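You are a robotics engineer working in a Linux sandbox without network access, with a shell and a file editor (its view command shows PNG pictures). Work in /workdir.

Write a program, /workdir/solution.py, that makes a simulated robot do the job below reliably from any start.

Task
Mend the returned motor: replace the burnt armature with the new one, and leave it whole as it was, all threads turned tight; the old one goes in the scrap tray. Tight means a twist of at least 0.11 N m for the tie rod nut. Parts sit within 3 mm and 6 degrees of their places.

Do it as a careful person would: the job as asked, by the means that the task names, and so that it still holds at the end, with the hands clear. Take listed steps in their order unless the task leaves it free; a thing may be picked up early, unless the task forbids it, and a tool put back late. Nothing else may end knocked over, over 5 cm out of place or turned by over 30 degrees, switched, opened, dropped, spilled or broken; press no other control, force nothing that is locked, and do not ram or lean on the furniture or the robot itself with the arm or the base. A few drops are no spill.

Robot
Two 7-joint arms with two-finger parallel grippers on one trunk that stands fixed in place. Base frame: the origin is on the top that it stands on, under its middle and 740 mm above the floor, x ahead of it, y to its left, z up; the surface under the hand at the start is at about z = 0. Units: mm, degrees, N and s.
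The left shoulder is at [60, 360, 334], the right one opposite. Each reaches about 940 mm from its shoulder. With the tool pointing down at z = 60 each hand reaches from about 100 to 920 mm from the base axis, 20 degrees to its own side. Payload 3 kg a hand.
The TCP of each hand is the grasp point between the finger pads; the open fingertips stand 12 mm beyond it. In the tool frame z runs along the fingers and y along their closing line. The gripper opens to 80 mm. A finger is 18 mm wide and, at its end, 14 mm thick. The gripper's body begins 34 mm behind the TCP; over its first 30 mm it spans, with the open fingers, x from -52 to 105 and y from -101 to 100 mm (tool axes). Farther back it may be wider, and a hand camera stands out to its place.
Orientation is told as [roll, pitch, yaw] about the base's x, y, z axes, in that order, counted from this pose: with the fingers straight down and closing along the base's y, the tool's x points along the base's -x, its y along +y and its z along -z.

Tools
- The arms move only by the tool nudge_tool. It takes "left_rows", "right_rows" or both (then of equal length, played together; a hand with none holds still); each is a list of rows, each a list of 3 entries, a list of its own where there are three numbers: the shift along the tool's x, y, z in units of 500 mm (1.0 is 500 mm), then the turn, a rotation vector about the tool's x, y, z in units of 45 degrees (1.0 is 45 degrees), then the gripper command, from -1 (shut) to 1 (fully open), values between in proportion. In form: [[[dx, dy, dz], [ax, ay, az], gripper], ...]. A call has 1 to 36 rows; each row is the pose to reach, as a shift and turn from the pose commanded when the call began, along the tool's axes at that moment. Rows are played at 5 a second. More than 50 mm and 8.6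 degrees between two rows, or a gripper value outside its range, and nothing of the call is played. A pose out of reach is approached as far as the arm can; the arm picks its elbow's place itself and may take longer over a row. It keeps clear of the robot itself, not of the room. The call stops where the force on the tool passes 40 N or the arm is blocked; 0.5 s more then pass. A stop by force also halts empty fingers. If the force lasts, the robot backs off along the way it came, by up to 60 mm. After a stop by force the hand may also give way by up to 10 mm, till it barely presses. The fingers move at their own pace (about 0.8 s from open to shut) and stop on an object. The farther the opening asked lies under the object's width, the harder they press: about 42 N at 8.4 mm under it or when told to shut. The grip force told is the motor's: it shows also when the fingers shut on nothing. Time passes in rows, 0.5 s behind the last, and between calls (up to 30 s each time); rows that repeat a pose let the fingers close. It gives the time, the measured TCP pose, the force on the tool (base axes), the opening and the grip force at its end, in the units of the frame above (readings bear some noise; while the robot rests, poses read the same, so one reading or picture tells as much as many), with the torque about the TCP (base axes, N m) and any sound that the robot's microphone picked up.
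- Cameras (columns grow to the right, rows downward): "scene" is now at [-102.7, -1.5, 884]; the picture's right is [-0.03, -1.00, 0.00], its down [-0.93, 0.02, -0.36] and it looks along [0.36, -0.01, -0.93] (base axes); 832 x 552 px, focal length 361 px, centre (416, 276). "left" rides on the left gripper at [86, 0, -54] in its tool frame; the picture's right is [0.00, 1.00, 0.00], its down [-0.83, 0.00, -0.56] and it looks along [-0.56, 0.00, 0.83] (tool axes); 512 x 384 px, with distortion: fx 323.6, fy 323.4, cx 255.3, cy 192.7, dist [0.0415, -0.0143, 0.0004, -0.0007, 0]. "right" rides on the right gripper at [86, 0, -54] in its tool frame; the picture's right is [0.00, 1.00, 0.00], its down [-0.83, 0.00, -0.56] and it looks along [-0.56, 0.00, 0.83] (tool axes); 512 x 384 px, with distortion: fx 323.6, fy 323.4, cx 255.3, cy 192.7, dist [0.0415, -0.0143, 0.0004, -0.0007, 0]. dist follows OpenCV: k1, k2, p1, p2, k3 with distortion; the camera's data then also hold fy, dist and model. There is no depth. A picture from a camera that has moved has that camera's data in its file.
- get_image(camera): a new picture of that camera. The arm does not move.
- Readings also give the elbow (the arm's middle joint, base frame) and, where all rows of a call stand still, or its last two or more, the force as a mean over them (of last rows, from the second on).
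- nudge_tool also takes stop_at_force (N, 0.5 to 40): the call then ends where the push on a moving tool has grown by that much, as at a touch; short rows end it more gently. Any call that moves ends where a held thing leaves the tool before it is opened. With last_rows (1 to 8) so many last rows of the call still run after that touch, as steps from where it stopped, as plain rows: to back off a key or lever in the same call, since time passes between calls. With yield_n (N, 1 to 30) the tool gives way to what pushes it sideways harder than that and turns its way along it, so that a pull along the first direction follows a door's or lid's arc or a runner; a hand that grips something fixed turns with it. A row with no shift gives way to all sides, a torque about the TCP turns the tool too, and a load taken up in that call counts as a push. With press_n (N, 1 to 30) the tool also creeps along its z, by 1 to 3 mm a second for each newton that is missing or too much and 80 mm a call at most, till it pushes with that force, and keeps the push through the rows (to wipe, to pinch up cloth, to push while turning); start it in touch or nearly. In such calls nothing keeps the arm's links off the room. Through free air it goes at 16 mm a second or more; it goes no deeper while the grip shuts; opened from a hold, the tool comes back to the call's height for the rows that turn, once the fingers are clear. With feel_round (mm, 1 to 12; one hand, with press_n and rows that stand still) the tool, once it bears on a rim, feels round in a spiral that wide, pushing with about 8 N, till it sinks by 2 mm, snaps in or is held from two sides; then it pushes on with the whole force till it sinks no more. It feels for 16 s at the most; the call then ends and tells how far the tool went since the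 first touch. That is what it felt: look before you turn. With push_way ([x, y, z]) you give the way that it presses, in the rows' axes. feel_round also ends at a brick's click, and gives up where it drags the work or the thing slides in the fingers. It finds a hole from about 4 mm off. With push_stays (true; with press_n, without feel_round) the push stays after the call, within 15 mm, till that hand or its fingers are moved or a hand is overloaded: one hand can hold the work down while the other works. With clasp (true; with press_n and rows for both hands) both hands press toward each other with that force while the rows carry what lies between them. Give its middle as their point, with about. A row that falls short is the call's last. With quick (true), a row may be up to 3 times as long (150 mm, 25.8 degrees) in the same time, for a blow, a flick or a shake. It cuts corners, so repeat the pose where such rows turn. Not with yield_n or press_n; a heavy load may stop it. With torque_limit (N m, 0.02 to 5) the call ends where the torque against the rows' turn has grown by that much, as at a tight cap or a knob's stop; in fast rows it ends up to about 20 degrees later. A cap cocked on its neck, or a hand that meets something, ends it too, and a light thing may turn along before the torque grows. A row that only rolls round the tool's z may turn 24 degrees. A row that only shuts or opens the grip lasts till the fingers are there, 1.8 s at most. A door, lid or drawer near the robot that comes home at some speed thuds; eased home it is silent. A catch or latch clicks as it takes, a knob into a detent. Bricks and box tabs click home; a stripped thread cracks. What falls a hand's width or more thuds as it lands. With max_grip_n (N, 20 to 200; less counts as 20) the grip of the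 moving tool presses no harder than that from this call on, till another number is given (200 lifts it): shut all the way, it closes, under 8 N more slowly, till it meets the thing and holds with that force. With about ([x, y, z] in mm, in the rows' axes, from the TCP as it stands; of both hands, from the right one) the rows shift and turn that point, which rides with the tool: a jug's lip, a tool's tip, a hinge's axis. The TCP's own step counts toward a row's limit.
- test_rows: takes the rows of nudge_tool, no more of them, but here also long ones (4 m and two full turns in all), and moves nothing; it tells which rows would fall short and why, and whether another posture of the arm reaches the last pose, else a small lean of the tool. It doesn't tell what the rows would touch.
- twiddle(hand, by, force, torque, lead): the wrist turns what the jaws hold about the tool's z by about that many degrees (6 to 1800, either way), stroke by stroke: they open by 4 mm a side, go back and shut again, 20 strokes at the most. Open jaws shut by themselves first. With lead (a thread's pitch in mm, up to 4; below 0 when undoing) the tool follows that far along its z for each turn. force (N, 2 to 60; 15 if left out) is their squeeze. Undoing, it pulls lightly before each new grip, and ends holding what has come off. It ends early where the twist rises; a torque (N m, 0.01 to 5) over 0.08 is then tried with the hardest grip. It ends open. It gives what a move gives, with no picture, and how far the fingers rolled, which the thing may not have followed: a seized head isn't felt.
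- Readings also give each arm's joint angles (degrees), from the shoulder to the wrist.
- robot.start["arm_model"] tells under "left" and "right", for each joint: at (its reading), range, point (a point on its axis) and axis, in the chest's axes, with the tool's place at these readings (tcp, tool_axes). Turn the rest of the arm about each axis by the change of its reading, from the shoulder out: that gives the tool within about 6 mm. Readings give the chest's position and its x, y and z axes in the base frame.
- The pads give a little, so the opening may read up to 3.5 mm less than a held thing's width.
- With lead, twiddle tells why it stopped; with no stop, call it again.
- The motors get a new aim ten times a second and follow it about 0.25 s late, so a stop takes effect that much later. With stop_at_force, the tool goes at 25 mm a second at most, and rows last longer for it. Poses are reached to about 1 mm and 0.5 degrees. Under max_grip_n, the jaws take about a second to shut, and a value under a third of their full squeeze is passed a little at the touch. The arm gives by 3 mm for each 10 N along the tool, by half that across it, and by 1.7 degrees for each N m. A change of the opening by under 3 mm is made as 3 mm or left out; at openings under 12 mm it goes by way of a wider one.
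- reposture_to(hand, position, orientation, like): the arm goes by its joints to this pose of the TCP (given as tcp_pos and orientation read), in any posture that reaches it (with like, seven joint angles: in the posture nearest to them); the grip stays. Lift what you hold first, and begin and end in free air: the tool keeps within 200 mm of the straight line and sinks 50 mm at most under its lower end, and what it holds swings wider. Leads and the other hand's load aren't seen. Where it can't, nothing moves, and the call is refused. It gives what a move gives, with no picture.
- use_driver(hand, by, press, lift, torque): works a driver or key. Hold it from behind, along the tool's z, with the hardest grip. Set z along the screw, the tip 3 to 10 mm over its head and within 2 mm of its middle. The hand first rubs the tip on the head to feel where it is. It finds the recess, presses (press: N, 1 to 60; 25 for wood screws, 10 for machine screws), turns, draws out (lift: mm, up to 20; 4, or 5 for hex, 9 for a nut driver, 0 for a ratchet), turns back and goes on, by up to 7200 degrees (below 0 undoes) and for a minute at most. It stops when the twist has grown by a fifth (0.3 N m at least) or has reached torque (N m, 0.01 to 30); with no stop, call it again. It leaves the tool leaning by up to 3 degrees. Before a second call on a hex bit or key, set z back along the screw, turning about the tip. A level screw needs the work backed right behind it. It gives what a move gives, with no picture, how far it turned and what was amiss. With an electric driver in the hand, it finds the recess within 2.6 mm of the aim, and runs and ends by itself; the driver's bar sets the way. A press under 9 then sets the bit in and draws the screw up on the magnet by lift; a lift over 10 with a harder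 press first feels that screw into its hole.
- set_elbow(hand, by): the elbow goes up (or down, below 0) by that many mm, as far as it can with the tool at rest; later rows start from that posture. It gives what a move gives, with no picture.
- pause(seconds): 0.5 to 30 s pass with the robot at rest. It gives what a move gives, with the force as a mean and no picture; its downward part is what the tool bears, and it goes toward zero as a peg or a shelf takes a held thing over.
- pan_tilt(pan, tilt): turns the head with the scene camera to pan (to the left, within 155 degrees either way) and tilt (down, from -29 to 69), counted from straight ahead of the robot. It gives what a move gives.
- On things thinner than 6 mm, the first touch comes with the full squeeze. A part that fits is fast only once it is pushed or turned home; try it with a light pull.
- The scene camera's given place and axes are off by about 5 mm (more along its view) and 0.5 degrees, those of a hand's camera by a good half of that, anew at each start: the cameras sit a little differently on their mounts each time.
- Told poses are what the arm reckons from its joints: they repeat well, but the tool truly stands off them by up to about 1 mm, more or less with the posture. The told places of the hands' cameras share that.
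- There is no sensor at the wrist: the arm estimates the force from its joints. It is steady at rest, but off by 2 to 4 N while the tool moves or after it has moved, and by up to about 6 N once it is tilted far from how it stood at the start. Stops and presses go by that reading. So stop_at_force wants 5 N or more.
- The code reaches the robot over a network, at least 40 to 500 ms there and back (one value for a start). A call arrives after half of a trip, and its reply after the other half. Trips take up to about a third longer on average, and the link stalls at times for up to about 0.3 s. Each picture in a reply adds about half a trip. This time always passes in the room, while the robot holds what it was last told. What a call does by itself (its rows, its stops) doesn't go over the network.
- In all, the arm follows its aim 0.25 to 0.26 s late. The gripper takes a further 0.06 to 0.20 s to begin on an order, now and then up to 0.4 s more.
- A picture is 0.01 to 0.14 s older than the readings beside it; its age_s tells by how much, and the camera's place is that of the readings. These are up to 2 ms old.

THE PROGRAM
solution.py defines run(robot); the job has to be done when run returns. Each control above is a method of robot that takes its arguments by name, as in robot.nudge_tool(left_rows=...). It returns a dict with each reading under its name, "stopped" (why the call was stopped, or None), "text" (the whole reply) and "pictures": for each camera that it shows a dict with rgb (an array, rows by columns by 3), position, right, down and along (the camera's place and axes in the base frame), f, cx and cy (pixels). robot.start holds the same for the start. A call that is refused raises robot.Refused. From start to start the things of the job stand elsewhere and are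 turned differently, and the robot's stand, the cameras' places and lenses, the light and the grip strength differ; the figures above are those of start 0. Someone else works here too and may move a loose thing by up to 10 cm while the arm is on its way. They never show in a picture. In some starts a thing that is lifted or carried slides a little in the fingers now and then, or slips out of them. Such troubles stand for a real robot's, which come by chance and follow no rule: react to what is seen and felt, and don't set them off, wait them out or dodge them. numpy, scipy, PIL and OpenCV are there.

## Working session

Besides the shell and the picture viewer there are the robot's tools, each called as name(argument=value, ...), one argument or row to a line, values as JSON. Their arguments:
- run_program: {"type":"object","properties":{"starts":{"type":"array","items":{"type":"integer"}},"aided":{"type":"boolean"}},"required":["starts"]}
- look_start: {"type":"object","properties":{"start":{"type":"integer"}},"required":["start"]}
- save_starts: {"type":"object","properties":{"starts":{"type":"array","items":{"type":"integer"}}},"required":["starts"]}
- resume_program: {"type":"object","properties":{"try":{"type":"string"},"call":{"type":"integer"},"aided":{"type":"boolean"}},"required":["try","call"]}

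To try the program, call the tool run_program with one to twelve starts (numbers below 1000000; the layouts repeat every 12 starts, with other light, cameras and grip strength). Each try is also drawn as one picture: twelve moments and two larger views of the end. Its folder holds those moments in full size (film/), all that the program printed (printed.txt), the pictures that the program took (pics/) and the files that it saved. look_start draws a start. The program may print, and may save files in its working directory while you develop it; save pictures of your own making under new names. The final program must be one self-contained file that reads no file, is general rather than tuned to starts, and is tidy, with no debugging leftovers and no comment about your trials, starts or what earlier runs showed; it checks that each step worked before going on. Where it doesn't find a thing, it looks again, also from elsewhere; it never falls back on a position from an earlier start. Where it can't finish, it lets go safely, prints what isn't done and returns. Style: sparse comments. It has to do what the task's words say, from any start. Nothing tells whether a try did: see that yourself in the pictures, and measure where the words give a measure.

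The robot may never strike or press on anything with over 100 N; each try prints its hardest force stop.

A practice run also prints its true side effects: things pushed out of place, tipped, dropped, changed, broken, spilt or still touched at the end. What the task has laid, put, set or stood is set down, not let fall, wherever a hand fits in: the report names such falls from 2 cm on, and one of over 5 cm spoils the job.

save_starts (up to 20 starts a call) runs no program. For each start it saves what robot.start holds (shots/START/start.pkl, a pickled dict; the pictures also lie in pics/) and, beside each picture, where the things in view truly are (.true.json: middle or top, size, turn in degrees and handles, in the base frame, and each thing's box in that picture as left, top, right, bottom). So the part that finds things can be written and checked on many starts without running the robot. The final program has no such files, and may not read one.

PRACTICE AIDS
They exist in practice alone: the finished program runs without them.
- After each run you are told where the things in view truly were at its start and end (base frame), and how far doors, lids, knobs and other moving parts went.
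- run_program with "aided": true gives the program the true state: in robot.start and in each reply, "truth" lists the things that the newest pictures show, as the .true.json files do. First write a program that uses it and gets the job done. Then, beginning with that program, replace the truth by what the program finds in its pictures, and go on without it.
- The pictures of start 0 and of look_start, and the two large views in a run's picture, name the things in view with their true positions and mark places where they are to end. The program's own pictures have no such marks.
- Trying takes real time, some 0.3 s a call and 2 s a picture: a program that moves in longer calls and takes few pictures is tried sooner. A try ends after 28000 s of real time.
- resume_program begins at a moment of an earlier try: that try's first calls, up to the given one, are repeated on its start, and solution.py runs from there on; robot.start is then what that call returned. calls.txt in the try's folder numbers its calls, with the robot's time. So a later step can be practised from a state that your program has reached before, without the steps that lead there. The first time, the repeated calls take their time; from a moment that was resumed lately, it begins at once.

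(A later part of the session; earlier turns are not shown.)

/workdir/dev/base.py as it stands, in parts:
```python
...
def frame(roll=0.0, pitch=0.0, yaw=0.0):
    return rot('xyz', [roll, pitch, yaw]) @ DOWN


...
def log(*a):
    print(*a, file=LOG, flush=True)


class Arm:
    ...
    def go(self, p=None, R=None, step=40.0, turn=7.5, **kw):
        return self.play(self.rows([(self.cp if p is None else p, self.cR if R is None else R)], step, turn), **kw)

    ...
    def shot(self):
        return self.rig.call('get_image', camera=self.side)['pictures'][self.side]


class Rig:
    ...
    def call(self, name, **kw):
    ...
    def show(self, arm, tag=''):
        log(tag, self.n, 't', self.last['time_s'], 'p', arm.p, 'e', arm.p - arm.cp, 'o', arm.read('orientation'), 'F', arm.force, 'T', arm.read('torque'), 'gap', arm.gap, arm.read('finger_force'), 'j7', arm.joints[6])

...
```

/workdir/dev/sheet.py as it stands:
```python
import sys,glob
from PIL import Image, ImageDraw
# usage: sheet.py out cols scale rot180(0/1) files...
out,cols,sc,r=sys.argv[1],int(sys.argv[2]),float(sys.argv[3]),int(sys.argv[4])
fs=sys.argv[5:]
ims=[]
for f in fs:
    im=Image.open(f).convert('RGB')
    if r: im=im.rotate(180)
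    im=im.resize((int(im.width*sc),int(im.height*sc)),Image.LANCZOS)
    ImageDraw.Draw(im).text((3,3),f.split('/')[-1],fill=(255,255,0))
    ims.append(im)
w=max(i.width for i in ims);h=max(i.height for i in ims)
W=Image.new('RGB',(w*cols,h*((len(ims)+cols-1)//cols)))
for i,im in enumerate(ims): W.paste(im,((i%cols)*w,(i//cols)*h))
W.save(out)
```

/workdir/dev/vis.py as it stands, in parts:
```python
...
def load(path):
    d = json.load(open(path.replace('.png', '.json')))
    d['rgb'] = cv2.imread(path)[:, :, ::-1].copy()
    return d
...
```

View /tmp/s.png

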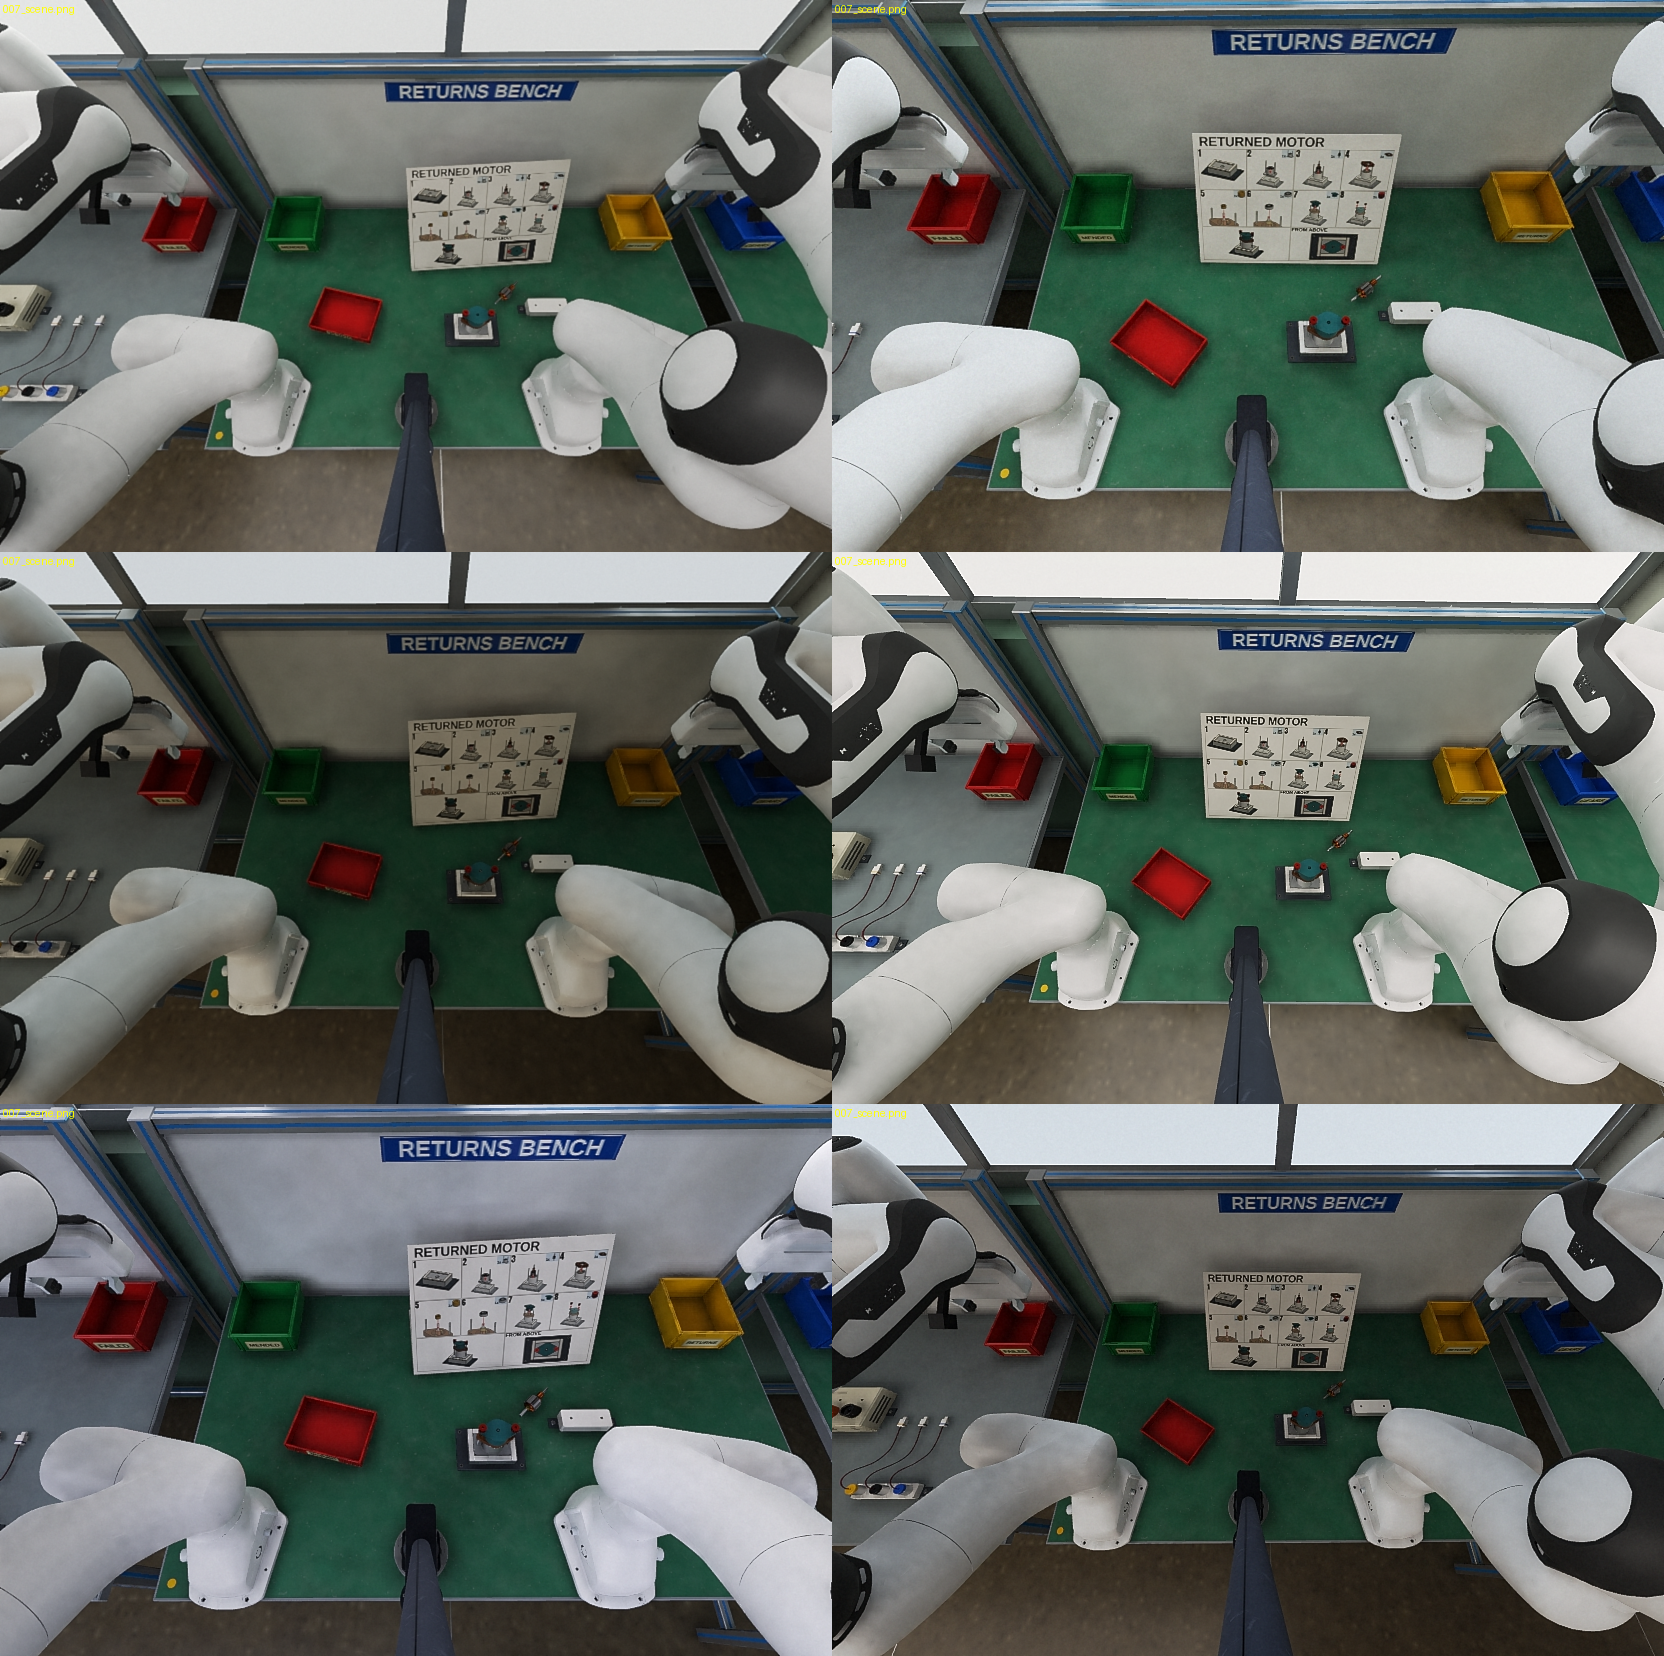

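```bash
cd /workdir; grep -H STOP runs/016*/log.txt | cut -c1-260; for r in 008 009 010 011 014; do echo $r $(ls runs/${r}_start1/pics | grep png); done; python - <<'E'
import json
for n in ['000_left','000_right']:
    print(json.load(open(f'/workdir/runs/016_start14/pics/{n}.json')))
E
```

```text
runs/016_start13/log.txt:STOP 43 nudge_tool stopped in row 16 (left hand): the force on the tool changed by as much as was asked; the commanded pose now lies on the row's line, as far along as the tool got
runs/016_start13/log.txt:STOP 52 nudge_tool stopped in row 14 (left hand): the force on the tool changed by as much as was asked; the commanded pose now lies on the row's line, as far along as the tool got
runs/016_start14/log.txt:STOP 3 nudge_tool stopped in row 3 (left hand): the force on the tool passed its limit at 43 N (the readings are from after the stop); the commanded pose is now the measured one
runs/016_start14/log.txt:STOP 43 nudge_tool stopped in row 17 (left hand): the force on the tool changed by as much as was asked; the commanded pose now lies on the row's line, as far along as the tool got
runs/016_start14/log.txt:STOP 52 nudge_tool stopped in row 14 (left hand): the force on the tool changed by as much as was asked; the commanded pose now lies on the row's line, as far along as the tool got
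runs/016_start25/log.txt:STOP 43 nudge_tool stopped in row 17 (left hand): the force on the tool changed by as much as was asked; the commanded pose now lies on the row's line, as far along as the tool got
runs/016_start25/log.txt:STOP 52 nudge_tool stopped in row 14 (left hand): the force on the tool changed by as much as was asked; the commanded pose now lies on the row's line, as far along as the tool got
runs/016_start26/log.txt:STOP 43 nudge_tool stopped in row 17 (left hand): the force on the tool changed by as much as was asked; the commanded pose now lies on the row's line, as far along as the tool got
runs/016_start26/log.txt:STOP 52 nudge_tool stopped in row 14 (left hand): the force on the tool changed by as much as was asked; the commanded pose now lies on the row's line, as far along as the tool got
runs/016_start37/log.txt:STOP 43 nudge_tool stopped in row 17 (left hand): the force on the tool changed by as much as was asked; the commanded pose now lies on the row's line, as far along as the tool got
runs/016_start37/log.txt:STOP 52 nudge_tool stopped in row 14 (left hand): the force on the tool changed by as much as was asked; the commanded pose now lies on the row's line, as far along as the tool got
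runs/016_start38/log.txt:STOP 43 nudge_tool stopped in row 17 (left hand): the force on the tool changed by as much as was asked; the commanded pose now lies on the row's line, as far along as the tool got
runs/016_start38/log.txt:STOP 52 nudge_tool stopped in row 14 (left hand): the force on the tool changed by as much as was asked; the commanded pose now lies on the row's line, as far along as the tool got
008 022_right.png 027_left.png 053_left.png 062_left.png 066_left.png 068_left.png 070_left.png 077_left.png 080_left.png 082_left.png 084_left.png 086_left.png
009 091_left.png 093_left.png 095_left.png 103_left.png 105_left.png 107_left.png 109_left.png 111_left.png
010 112_left.png 116_left.png 119_left.png 124_left.png 130_left.png 135_left.png 138_left.png 143_left.png 150_left.png 154_left.png 157_left.png 162_left.png 169_left.png 172_left.png 174_left.png 176_left.png 181_left.png 189_left.png 190_right.png 192_left.png 194_left.png
011 125_left.png 129_left.png 133_right.png 135_right.png 137_right.png 138_left.png 140_right.png 150_right.png 151_left.png 152_scene.png
014 170_right.png 171_left.png
{'position': [506.9, -48.4, 355.6], 'right': [0.0021, 1.0, 0.0014], 'down': [0.827, -0.0025, 0.5622], 'along': [0.5622, -0.0001, -0.827], 'f': 323.6, 'cx': 255.3, 'cy': 192.7, 'fy': 323.4, 'dist': [0.0415, -0.0143, 0.0004, -0.0007, 0], 'model': 'radial', 'age_s': 0.021}
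{'position': [402.2, -457.9, 402.5], 'right': [0.0013, 1.0, 0.0004], 'down': [0.8253, -0.0013, 0.5646], 'along': [0.5646, -0.0004, -0.8253], 'f': 323.6, 'cx': 255.3, 'cy': 192.7, 'fy': 323.4, 'dist': [0.0415, -0.0143, 0.0004, -0.0007, 0], 'model': 'radial', 'age_s': 0.024}
```

```bash
cd /workdir; python dev/sheet.py /tmp/s.png 4 0.8 1 runs/008_start1/pics/{066,080,086}_left.png runs/009_start1/pics/{095,103,105,109}_left.png runs/010_start1/pics/{116,124,143,157,172,176,181,192}_left.png runs/011_start1/pics/{133_right,137_right,138_left,150_right}.png runs/014_start1/pics/171_left.png
```

```text
(no output)
```

View /tmp/s.png

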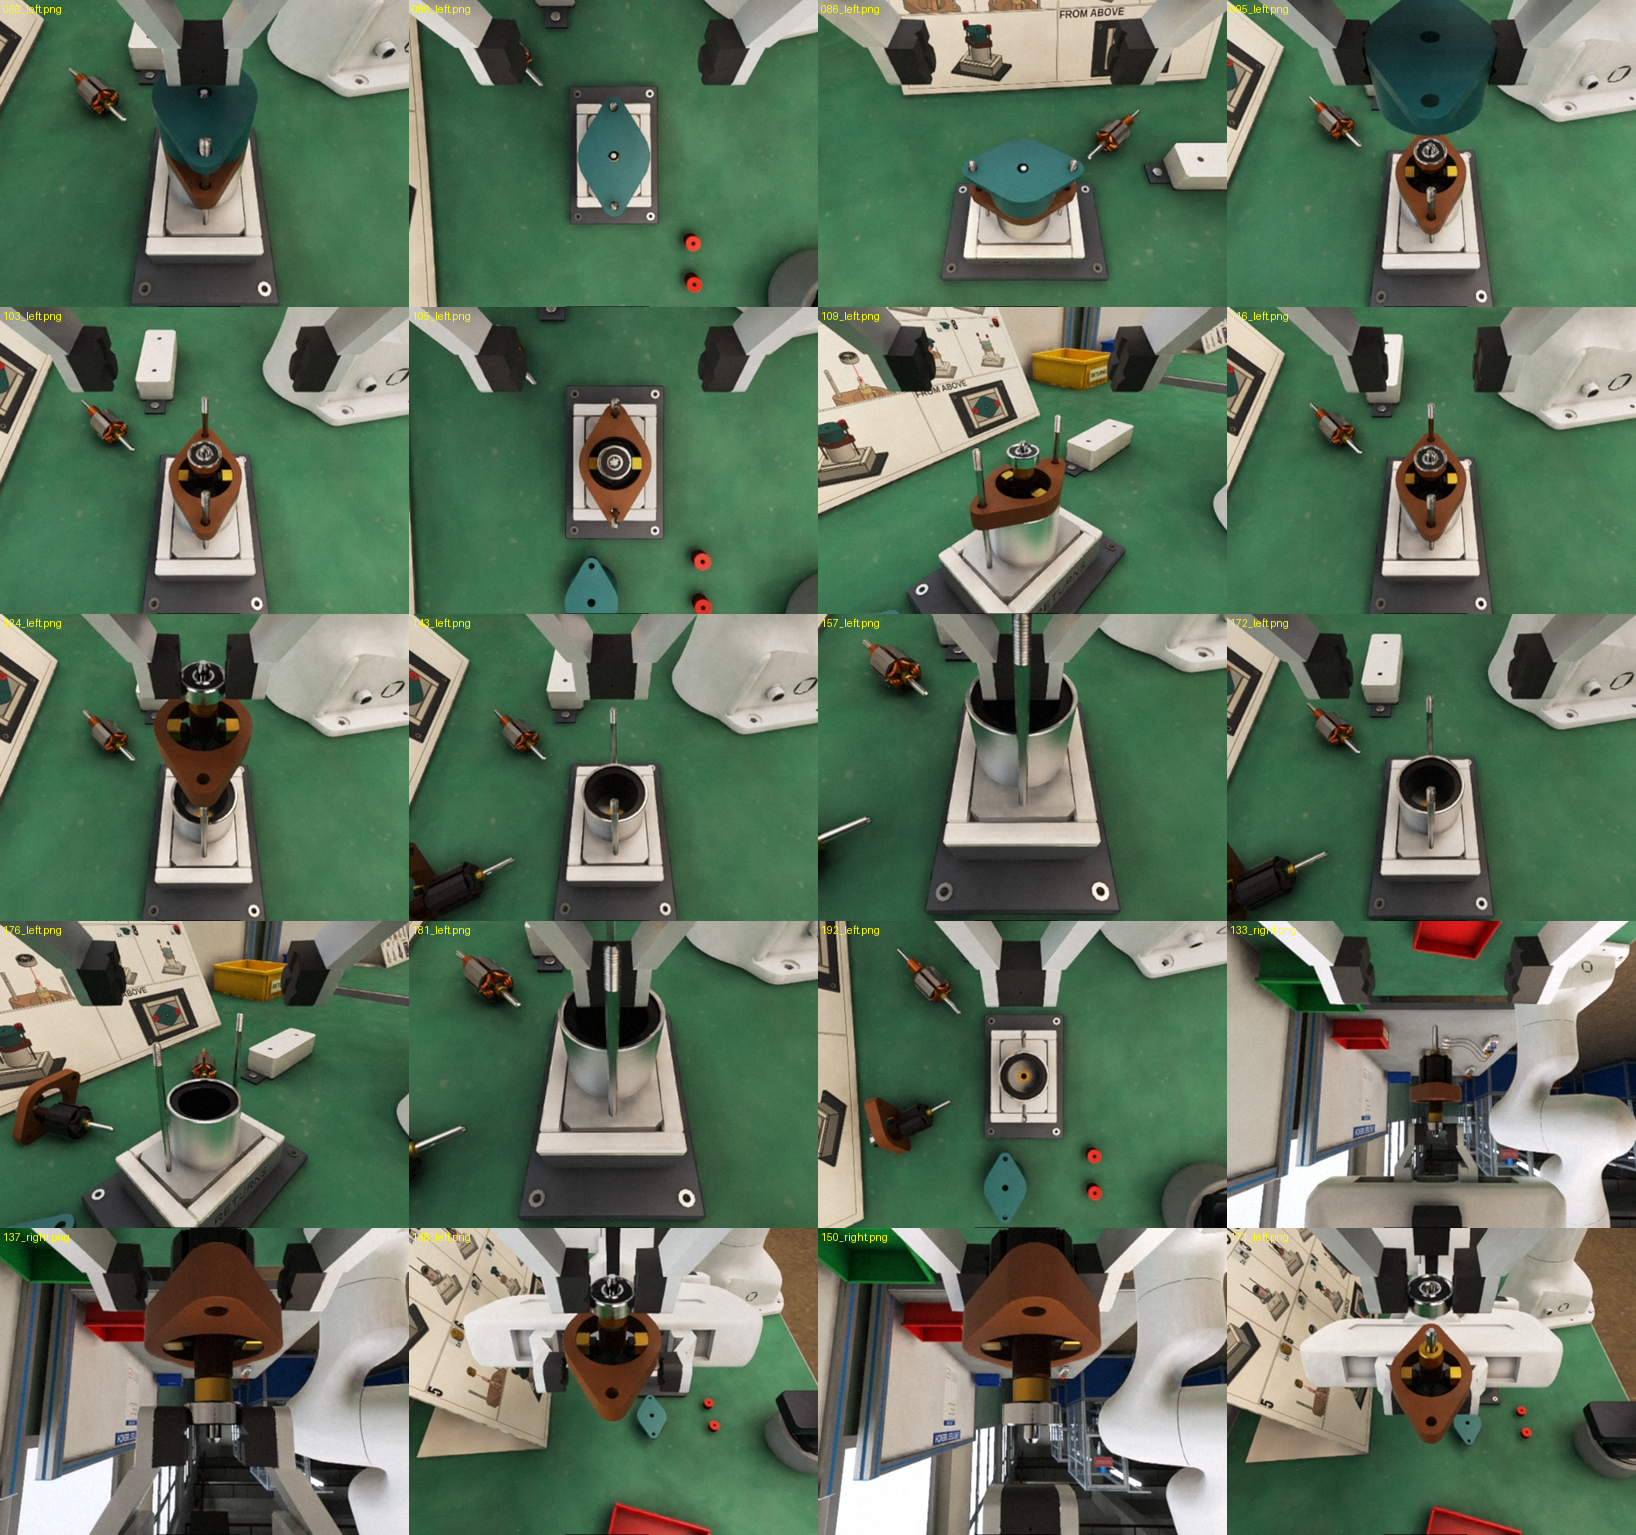

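```bash
cd /workdir
cat > /tmp/main.py <<'E'

def run(robot):
    import json
    g = Rig(robot)
    a, b = g.left, g.right
    T = lambda n: next((t for t in g.last['truth'] if t['name'] == n), None)
    for arm, y in ((b, -560), (a, 520)):
        arm.go([min(arm.cp[0], 470), arm.cp[1], max(arm.cp[2], 320)], step=25)
        arm.go([330, y, 400], frame())
    g.call('pan_tilt', pan=0, tilt=62); g.call('get_image', camera='scene')
    json.dump(g.last['truth'], open('truth.json', 'w'))
    m = np.array(T('motor housing')['centre']); ar = np.array(T('new armature')['centre'])
    a.go([290, 100, 380], frame(0, 0, -90))
    a.go([m[0], m[1], 300], frame(0, 0, -90)); a.shot()
    a.go(None, frame(0, 0, -10))
    for z in (185,):
        for yaw in (0, -90, -180, -250):
            a.go([m[0], m[1], z], frame(0, 0, yaw)); a.shot(); g.show(a)
    a.go([m[0], m[1], 220], frame(0, 0, -170)); a.go(None, frame(0, 0, -90))
    a.go([np.clip(ar[0], 190, 280), max(ar[1] + 20, -250), 220], frame(0, 0, -90)); a.shot(); g.show(a)
    log(g.last.get('truth'))
E
cat dev/base.py /tmp/main.py > solution.py
```

```text
(no output)
```

run_program(
  starts=[48,49,50,51,52,53,54,55,56,57,58,59],
  aided=true,
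)

```text
start 48: the program ran to its end; ended at 37 s after 22 calls; force stops 0; side effects: none; picture: runs/017_start48/film.png
truly, at the start (base frame, mm): motor housing middle [210.0, 0.0, 76.0], turned -90.0 degrees; new armature middle [131.0, -195.0, 15.0], turned -110.0 degrees; brush ring middle [210.0, 0.0, 82.0], turned -90.0 degrees; end shield middle [210.0, 0.0, 101.0], turned -90.0 degrees; tie rod nut middle [210.0, 31.0, 122.0], turned -90.0 degrees; tie rod nut middle [210.0, -31.0, 122.0], turned -90.0 degrees; scrap tray top [304.0, 300.0, 4.0], turned -63.0 degrees; returned motor leaflet middle [400.0, -90.0, 133.0], turned -89.0 degrees; parts bin middle [545.0, 520.0, 35.0], turned -90.0 degrees
truly, at the end (base frame, mm): motor housing middle [210.0, 0.0, 76.0], turned -90.0 degrees; new armature middle [131.0, -195.0, 15.0], turned -110.0 degrees; brush ring middle [210.0, 0.0, 82.0], turned -90.0 degrees; end shield middle [210.0, 0.0, 101.0], turned -90.0 degrees; tie rod nut middle [210.0, 31.0, 122.0], turned -90.0 degrees; scrap tray top [304.0, 300.0, 4.0], turned -63.0 degrees; returned motor leaflet middle [400.0, -90.0, 133.0], turned -89.0 degrees; parts bin middle [545.0, -520.0, 35.0], turned -90.0 degrees

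start 49: the program ran to its end; ended at 35 s after 22 calls; force stops 0; side effects: none; picture: runs/017_start49/film.png
truly, at the start (base frame, mm): motor housing middle [210.0, -150.0, 76.0], turned -90.0 degrees; new armature middle [317.0, -256.0, 15.0], turned 134.0 degrees; brush ring middle [210.0, -150.0, 82.0], turned -90.0 degrees; end shield middle [210.0, -150.0, 101.0], turned -90.0 degrees; tie rod nut middle [210.0, -119.0, 122.0], turned -90.0 degrees; tie rod nut middle [210.0, -181.0, 122.0], turned -90.0 degrees; scrap tray top [251.0, 192.0, 4.0], turned -104.0 degrees; returned motor leaflet middle [504.0, -189.0, 133.0], turned -86.0 degrees; parts bin middle [545.0, -670.0, 35.0], turned -90.0 degrees; scrap tray middle [251.0, 192.0, 15.0], turned -104.0 degrees; parts bin middle [545.0, 370.0, 35.0], turned -90.0 degrees
truly, at the end (base frame, mm): motor housing middle [210.0, -150.0, 76.0], turned -90.0 degrees; new armature middle [317.0, -256.0, 15.0], turned 134.0 degrees; brush ring middle [210.0, -150.0, 82.0], turned -90.0 degrees; end shield middle [210.0, -150.0, 101.0], turned -90.0 degrees; tie rod nut middle [210.0, -119.0, 122.0], turned -90.0 degrees; tie rod nut middle [210.0, -181.0, 122.0], turned -90.0 degrees; scrap tray top [251.0, 192.0, 4.0], turned -104.0 degrees; returned motor leaflet middle [504.0, -189.0, 133.0], turned -86.0 degrees; parts bin middle [545.0, -670.0, 35.0], turned -90.0 degrees

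start 50: the program ran to its end; ended at 37 s after 22 calls; force stops 0; side effects: none; picture: runs/017_start50/film.png
truly, at the start (base frame, mm): motor housing middle [210.0, -150.0, 76.0], turned -90.0 degrees; new armature middle [332.0, -263.0, 15.0], turned 130.0 degrees; brush ring middle [210.0, -150.0, 82.0], turned -90.0 degrees; end shield middle [210.0, -150.0, 101.0], turned -90.0 degrees; tie rod nut middle [210.0, -119.0, 122.0], turned -90.0 degrees; tie rod nut middle [210.0, -181.0, 122.0], turned -90.0 degrees; scrap tray top [204.0, 197.0, 4.0], turned -124.0 degrees; returned motor leaflet middle [501.0, -91.0, 133.0], turned -91.0 degrees; parts bin middle [545.0, -670.0, 35.0], turned -90.0 degrees
truly, at the end (base frame, mm): motor housing middle [210.0, -150.0, 76.0], turned -90.0 degrees; new armature middle [332.0, -263.0, 15.0], turned 130.0 degrees; brush ring middle [210.0, -150.0, 82.0], turned -90.0 degrees; end shield middle [210.0, -150.0, 101.0], turned -90.0 degrees; tie rod nut middle [210.0, -119.0, 122.0], turned -90.0 degrees; tie rod nut middle [210.0, -181.0, 122.0], turned -90.0 degrees; scrap tray top [204.0, 197.0, 4.0], turned -124.0 degrees; returned motor leaflet middle [501.0, -91.0, 133.0], turned -91.0 degrees; parts bin middle [545.0, -670.0, 35.0], turned -90.0 degrees

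start 51: the program ran to its end; ended at 36 s after 22 calls; force stops 0; side effects: none; picture: runs/017_start51/film.png
truly, at the start (base frame, mm): motor housing middle [210.0, -150.0, 76.0], turned -90.0 degrees; new armature middle [324.0, -341.0, 15.0], turned -110.0 degrees; brush ring middle [210.0, -150.0, 82.0], turned -90.0 degrees; end shield middle [210.0, -150.0, 101.0], turned -90.0 degrees; tie rod nut middle [210.0, -119.0, 122.0], turned -90.0 degrees; tie rod nut middle [210.0, -181.0, 122.0], turned -90.0 degrees; scrap tray top [216.0, 120.0, 4.0], turned -80.0 degrees; returned motor leaflet middle [493.0, -195.0, 133.0], turned -88.0 degrees; parts bin middle [545.0, -670.0, 35.0], turned -90.0 degrees
truly, at the end (base frame, mm): motor housing middle [210.0, -150.0, 76.0], turned -90.0 degrees; new armature middle [324.0, -341.0, 15.0], turned -110.0 degrees; brush ring middle [210.0, -150.0, 82.0], turned -90.0 degrees; end shield middle [210.0, -150.0, 101.0], turned -90.0 degrees; tie rod nut middle [210.0, -119.0, 122.0], turned -90.0 degrees; tie rod nut middle [210.0, -181.0, 122.0], turned -90.0 degrees; scrap tray top [216.0, 120.0, 4.0], turned -80.0 degrees; returned motor leaflet middle [493.0, -195.0, 133.0], turned -88.0 degrees; scrap tray middle [216.0, 120.0, 15.0], turned -80.0 degrees; parts bin middle [545.0, -670.0, 35.0], turned -90.0 degrees

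start 52: the program ran to its end; ended at 35 s after 22 calls; force stops 0; side effects: none; picture: runs/017_start52/film.png
truly, at the start (base frame, mm): motor housing middle [210.0, -150.0, 76.0], turned -90.0 degrees; new armature middle [95.0, -142.0, 15.0], turned -74.0 degrees; brush ring middle [210.0, -150.0, 82.0], turned -90.0 degrees; end shield middle [210.0, -150.0, 101.0], turned -90.0 degrees; tie rod nut middle [210.0, -119.0, 122.0], turned -90.0 degrees; tie rod nut middle [210.0, -181.0, 122.0], turned -90.0 degrees; scrap tray top [246.0, 179.0, 4.0], turned -76.0 degrees; returned motor leaflet middle [461.0, -218.0, 133.0], turned -74.0 degrees
truly, at the end (base frame, mm): motor housing middle [210.0, -150.0, 76.0], turned -90.0 degrees; new armature middle [95.0, -142.0, 15.0], turned -74.0 degrees; brush ring middle [210.0, -150.0, 82.0], turned -90.0 degrees; end shield middle [210.0, -150.0, 101.0], turned -90.0 degrees; tie rod nut middle [210.0, -119.0, 122.0], turned -90.0 degrees; tie rod nut middle [210.0, -181.0, 122.0], turned -90.0 degrees; burnt armature middle [210.0, -150.0, 64.0], turned -90.0 degrees; scrap tray top [246.0, 179.0, 4.0], turned -76.0 degrees; returned motor leaflet middle [461.0, -218.0, 133.0], turned -74.0 degrees; scrap tray middle [246.0, 179.0, 15.0], turned -76.0 degrees; parts bin middle [545.0, -670.0, 35.0], turned -90.0 degrees

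start 53: the program ran to its end; ended at 39 s after 22 calls; force stops 0; side effects: none; picture: runs/017_start53/film.png
truly, at the start (base frame, mm): motor housing middle [210.0, -150.0, 76.0], turned -90.0 degrees; new armature middle [340.0, -311.0, 15.0], turned 48.0 degrees; brush ring middle [210.0, -150.0, 82.0], turned -90.0 degrees; end shield middle [210.0, -150.0, 101.0], turned -90.0 degrees; tie rod nut middle [210.0, -119.0, 122.0], turned -90.0 degrees; tie rod nut middle [210.0, -181.0, 122.0], turned -90.0 degrees; scrap tray top [158.0, 88.0, 4.0], turned -89.0 degrees; returned motor leaflet middle [510.0, -77.0, 133.0], turned -93.0 degrees; parts bin middle [545.0, -670.0, 35.0], turned -90.0 degrees
truly, at the end (base frame, mm): motor housing middle [210.0, -150.0, 76.0], turned -90.0 degrees; new armature middle [340.0, -311.0, 15.0], turned 48.0 degrees; brush ring middle [210.0, -150.0, 82.0], turned -90.0 degrees; end shield middle [210.0, -150.0, 101.0], turned -90.0 degrees; tie rod nut middle [210.0, -119.0, 122.0], turned -90.0 degrees; tie rod nut middle [210.0, -181.0, 122.0], turned -90.0 degrees; scrap tray top [158.0, 88.0, 4.0], turned -89.0 degrees; returned motor leaflet middle [510.0, -77.0, 133.0], turned -93.0 degrees; scrap tray middle [158.0, 88.0, 15.0], turned -89.0 degrees; parts bin middle [545.0, -670.0, 35.0], turned -90.0 degrees

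start 54: the program ran to its end; ended at 41 s after 22 calls; force stops 0; side effects: none; picture: runs/017_start54/film.png
truly, at the start (base frame, mm): motor housing middle [210.0, -150.0, 76.0], turned -90.0 degrees; new armature middle [275.0, -271.0, 15.0], turned 137.0 degrees; brush ring middle [210.0, -150.0, 82.0], turned -90.0 degrees; end shield middle [210.0, -150.0, 101.0], turned -90.0 degrees; tie rod nut middle [210.0, -119.0, 122.0], turned -90.0 degrees; tie rod nut middle [210.0, -181.0, 122.0], turned -90.0 degrees; scrap tray top [181.0, 173.0, 4.0], turned -105.0 degrees; returned motor leaflet middle [491.0, -31.0, 133.0], turned -86.0 degrees; parts bin middle [545.0, -670.0, 35.0], turned -90.0 degrees
truly, at the end (base frame, mm): motor housing middle [210.0, -150.0, 76.0], turned -90.0 degrees; new armature middle [275.0, -271.0, 15.0], turned 137.0 degrees; brush ring middle [210.0, -150.0, 82.0], turned -90.0 degrees; end shield middle [210.0, -150.0, 101.0], turned -90.0 degrees; tie rod nut middle [210.0, -119.0, 122.0], turned -90.0 degrees; tie rod nut middle [210.0, -181.0, 122.0], turned -90.0 degrees; scrap tray top [181.0, 173.0, 4.0], turned -105.0 degrees; returned motor leaflet middle [491.0, -31.0, 133.0], turned -86.0 degrees; parts bin middle [545.0, -670.0, 35.0], turned -90.0 degrees

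start 55: the program ran to its end; ended at 33 s after 22 calls; force stops 0; side effects: none; picture: runs/017_start55/film.png
truly, at the start (base frame, mm): motor housing middle [210.0, 50.0, 76.0], turned -90.0 degrees; new armature middle [236.0, -38.0, 15.0], turned -162.0 degrees; brush ring middle [210.0, 50.0, 82.0], turned -90.0 degrees; end shield middle [210.0, 50.0, 101.0], turned -90.0 degrees; tie rod nut middle [210.0, 81.0, 122.0], turned -90.0 degrees; tie rod nut middle [210.0, 19.0, 122.0], turned -90.0 degrees; scrap tray top [321.0, 361.0, 4.0], turned -87.0 degrees; returned motor leaflet middle [457.0, -4.0, 133.0], turned -78.0 degrees; scrap tray middle [321.0, 361.0, 15.0], turned -87.0 degrees; parts bin middle [545.0, 570.0, 35.0], turned -90.0 degrees
truly, at the end (base frame, mm): motor housing middle [210.0, 50.0, 76.0], turned -90.0 degrees; new armature middle [236.0, -38.0, 15.0], turned -162.0 degrees; rear bearing middle [210.0, 50.0, 106.0], turned -90.0 degrees; end shield middle [210.0, 50.0, 101.0], turned -90.0 degrees; tie rod nut middle [210.0, 19.0, 122.0], turned -90.0 degrees; burnt armature middle [210.0, 50.0, 64.0], turned -90.0 degrees; returned motor leaflet middle [457.0, -4.0, 133.0], turned -78.0 degrees; parts bin middle [545.0, -470.0, 35.0], turned -90.0 degrees

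start 56: the program ran to its end; ended at 35 s after 22 calls; force stops 0; side effects: none; picture: runs/017_start56/film.png
truly, at the start (base frame, mm): motor housing middle [210.0, -150.0, 76.0], turned -90.0 degrees; new armature middle [276.0, -41.0, 15.0], turned -62.0 degrees; brush ring middle [210.0, -150.0, 82.0], turned -90.0 degrees; end shield middle [210.0, -150.0, 101.0], turned -90.0 degrees; tie rod nut middle [210.0, -119.0, 122.0], turned -90.0 degrees; tie rod nut middle [210.0, -181.0, 122.0], turned -90.0 degrees; scrap tray top [254.0, 181.0, 4.0], turned -68.0 degrees; returned motor leaflet middle [471.0, -270.0, 133.0], turned -78.0 degrees; parts bin middle [545.0, -670.0, 35.0], turned -90.0 degrees
truly, at the end (base frame, mm): motor housing middle [210.0, -150.0, 76.0], turned -90.0 degrees; new armature middle [276.0, -41.0, 15.0], turned -62.0 degrees; brush ring middle [210.0, -150.0, 82.0], turned -90.0 degrees; end shield middle [210.0, -150.0, 101.0], turned -90.0 degrees; tie rod nut middle [210.0, -119.0, 122.0], turned -90.0 degrees; tie rod nut middle [210.0, -181.0, 122.0], turned -90.0 degrees; scrap tray top [254.0, 181.0, 4.0], turned -68.0 degrees; scrap tray middle [254.0, 181.0, 15.0], turned -68.0 degrees; returned motor leaflet middle [471.0, -270.0, 133.0], turned -78.0 degrees; parts bin middle [545.0, -670.0, 35.0], turned -90.0 degrees

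start 57: the program ran to its end; ended at 37 s after 22 calls; force stops 0; side effects: none; picture: runs/017_start57/film.png
truly, at the start (base frame, mm): motor housing middle [210.0, -150.0, 76.0], turned -90.0 degrees; new armature middle [244.0, -267.0, 15.0], turned -96.0 degrees; brush ring middle [210.0, -150.0, 82.0], turned -90.0 degrees; end shield middle [210.0, -150.0, 101.0], turned -90.0 degrees; tie rod nut middle [210.0, -181.0, 122.0], turned -90.0 degrees; scrap tray top [177.0, 139.0, 4.0], turned -106.0 degrees; returned motor leaflet middle [472.0, -79.0, 133.0], turned -81.0 degrees; parts bin middle [545.0, -670.0, 35.0], turned -90.0 degrees
truly, at the end (base frame, mm): motor housing middle [210.0, -150.0, 76.0], turned -90.0 degrees; new armature middle [244.0, -267.0, 15.0], turned -96.0 degrees; brush ring middle [210.0, -150.0, 82.0], turned -90.0 degrees; rear bearing middle [210.0, -150.0, 106.0], turned -90.0 degrees; end shield middle [210.0, -150.0, 101.0], turned -90.0 degrees; tie rod nut middle [210.0, -119.0, 122.0], turned -90.0 degrees; tie rod nut middle [210.0, -181.0, 122.0], turned -90.0 degrees; scrap tray top [177.0, 139.0, 4.0], turned -106.0 degrees; returned motor leaflet middle [472.0, -79.0, 133.0], turned -81.0 degrees; scrap tray middle [177.0, 139.0, 15.0], turned -106.0 degrees; parts bin middle [545.0, -670.0, 35.0], turned -90.0 degrees

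start 58: the program ran to its end; ended at 36 s after 22 calls; force stops 0; side effects: none; picture: runs/017_start58/film.png
truly, at the start (base frame, mm): motor housing middle [210.0, -150.0, 76.0], turned -90.0 degrees; new armature middle [99.0, -171.0, 15.0], turned 165.0 degrees; brush ring middle [210.0, -150.0, 82.0], turned -90.0 degrees; end shield middle [210.0, -150.0, 101.0], turned -90.0 degrees; tie rod nut middle [210.0, -119.0, 122.0], turned -90.0 degrees; tie rod nut middle [210.0, -181.0, 122.0], turned -90.0 degrees; scrap tray top [203.0, 109.0, 4.0], turned -98.0 degrees; returned motor leaflet middle [447.0, -253.0, 133.0], turned -96.0 degrees
truly, at the end (base frame, mm): motor housing middle [210.0, -150.0, 76.0], turned -90.0 degrees; new armature middle [99.0, -171.0, 15.0], turned 165.0 degrees; brush ring middle [210.0, -150.0, 82.0], turned -90.0 degrees; end shield middle [210.0, -150.0, 101.0], turned -90.0 degrees; tie rod nut middle [210.0, -119.0, 122.0], turned -90.0 degrees; tie rod nut middle [210.0, -181.0, 122.0], turned -90.0 degrees; burnt armature middle [210.0, -150.0, 64.0], turned -90.0 degrees; scrap tray top [203.0, 109.0, 4.0], turned -98.0 degrees; returned motor leaflet middle [447.0, -253.0, 133.0], turned -96.0 degrees; scrap tray middle [203.0, 109.0, 15.0], turned -98.0 degrees; parts bin middle [545.0, -670.0, 35.0], turned -90.0 degrees

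start 59: the program ran to its end; ended at 33 s after 22 calls; force stops 0; side effects: none; picture: runs/017_start59/film.png
truly, at the start (base frame, mm): motor housing middle [210.0, -50.0, 76.0], turned -90.0 degrees; new armature middle [299.0, -141.0, 15.0], turned 100.0 degrees; brush ring middle [210.0, -50.0, 82.0], turned -90.0 degrees; end shield middle [210.0, -50.0, 101.0], turned -90.0 degrees; tie rod nut middle [210.0, -19.0, 122.0], turned -90.0 degrees; tie rod nut middle [210.0, -81.0, 122.0], turned -90.0 degrees; scrap tray top [135.0, 157.0, 4.0], turned -77.0 degrees; returned motor leaflet middle [522.0, 32.0, 133.0], turned -89.0 degrees; parts bin middle [545.0, 470.0, 35.0], turned -90.0 degrees; parts bin middle [545.0, -570.0, 35.0], turned -90.0 degrees
truly, at the end (base frame, mm): motor housing middle [210.0, -50.0, 76.0], turned -90.0 degrees; new armature middle [299.0, -141.0, 15.0], turned 100.0 degrees; brush ring middle [210.0, -50.0, 82.0], turned -90.0 degrees; rear bearing middle [210.0, -50.0, 106.0], turned -90.0 degrees; end shield middle [210.0, -50.0, 101.0], turned -90.0 degrees; tie rod nut middle [210.0, -19.0, 122.0], turned -90.0 degrees; tie rod nut middle [210.0, -81.0, 122.0], turned -90.0 degrees; burnt armature middle [210.0, -50.0, 64.0], turned -90.0 degrees; scrap tray top [135.0, 157.0, 4.0], turned -77.0 degrees; returned motor leaflet middle [522.0, 32.0, 133.0], turned -89.0 degrees; scrap tray middle [135.0, 157.0, 15.0], turned -77.0 degrees; parts bin middle [545.0, -570.0, 35.0], turned -90.0 degrees
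```

```bash
cd /workdir; grep -H -e STOP -e short runs/017*/log.txt | cut -c1-200; python dev/sheet.py /tmp/s.png 3 0.66 0 runs/017_start*/pics/00[1-9]_scene.png; tail -1 runs/017_start48/calls.txt
```

```text
runs/017_start57/log.txt:  text 21 ['left hand out of reach, approached as far as the arm can: row 3 (row 3: the arm would meet the other arm; short by 21.0 mm and 0.0 degrees)']
runs/017_start57/log.txt:  short [-7.3 20.   0.2  0.  -0.  -0. ]
22 36.8 s get_image
```

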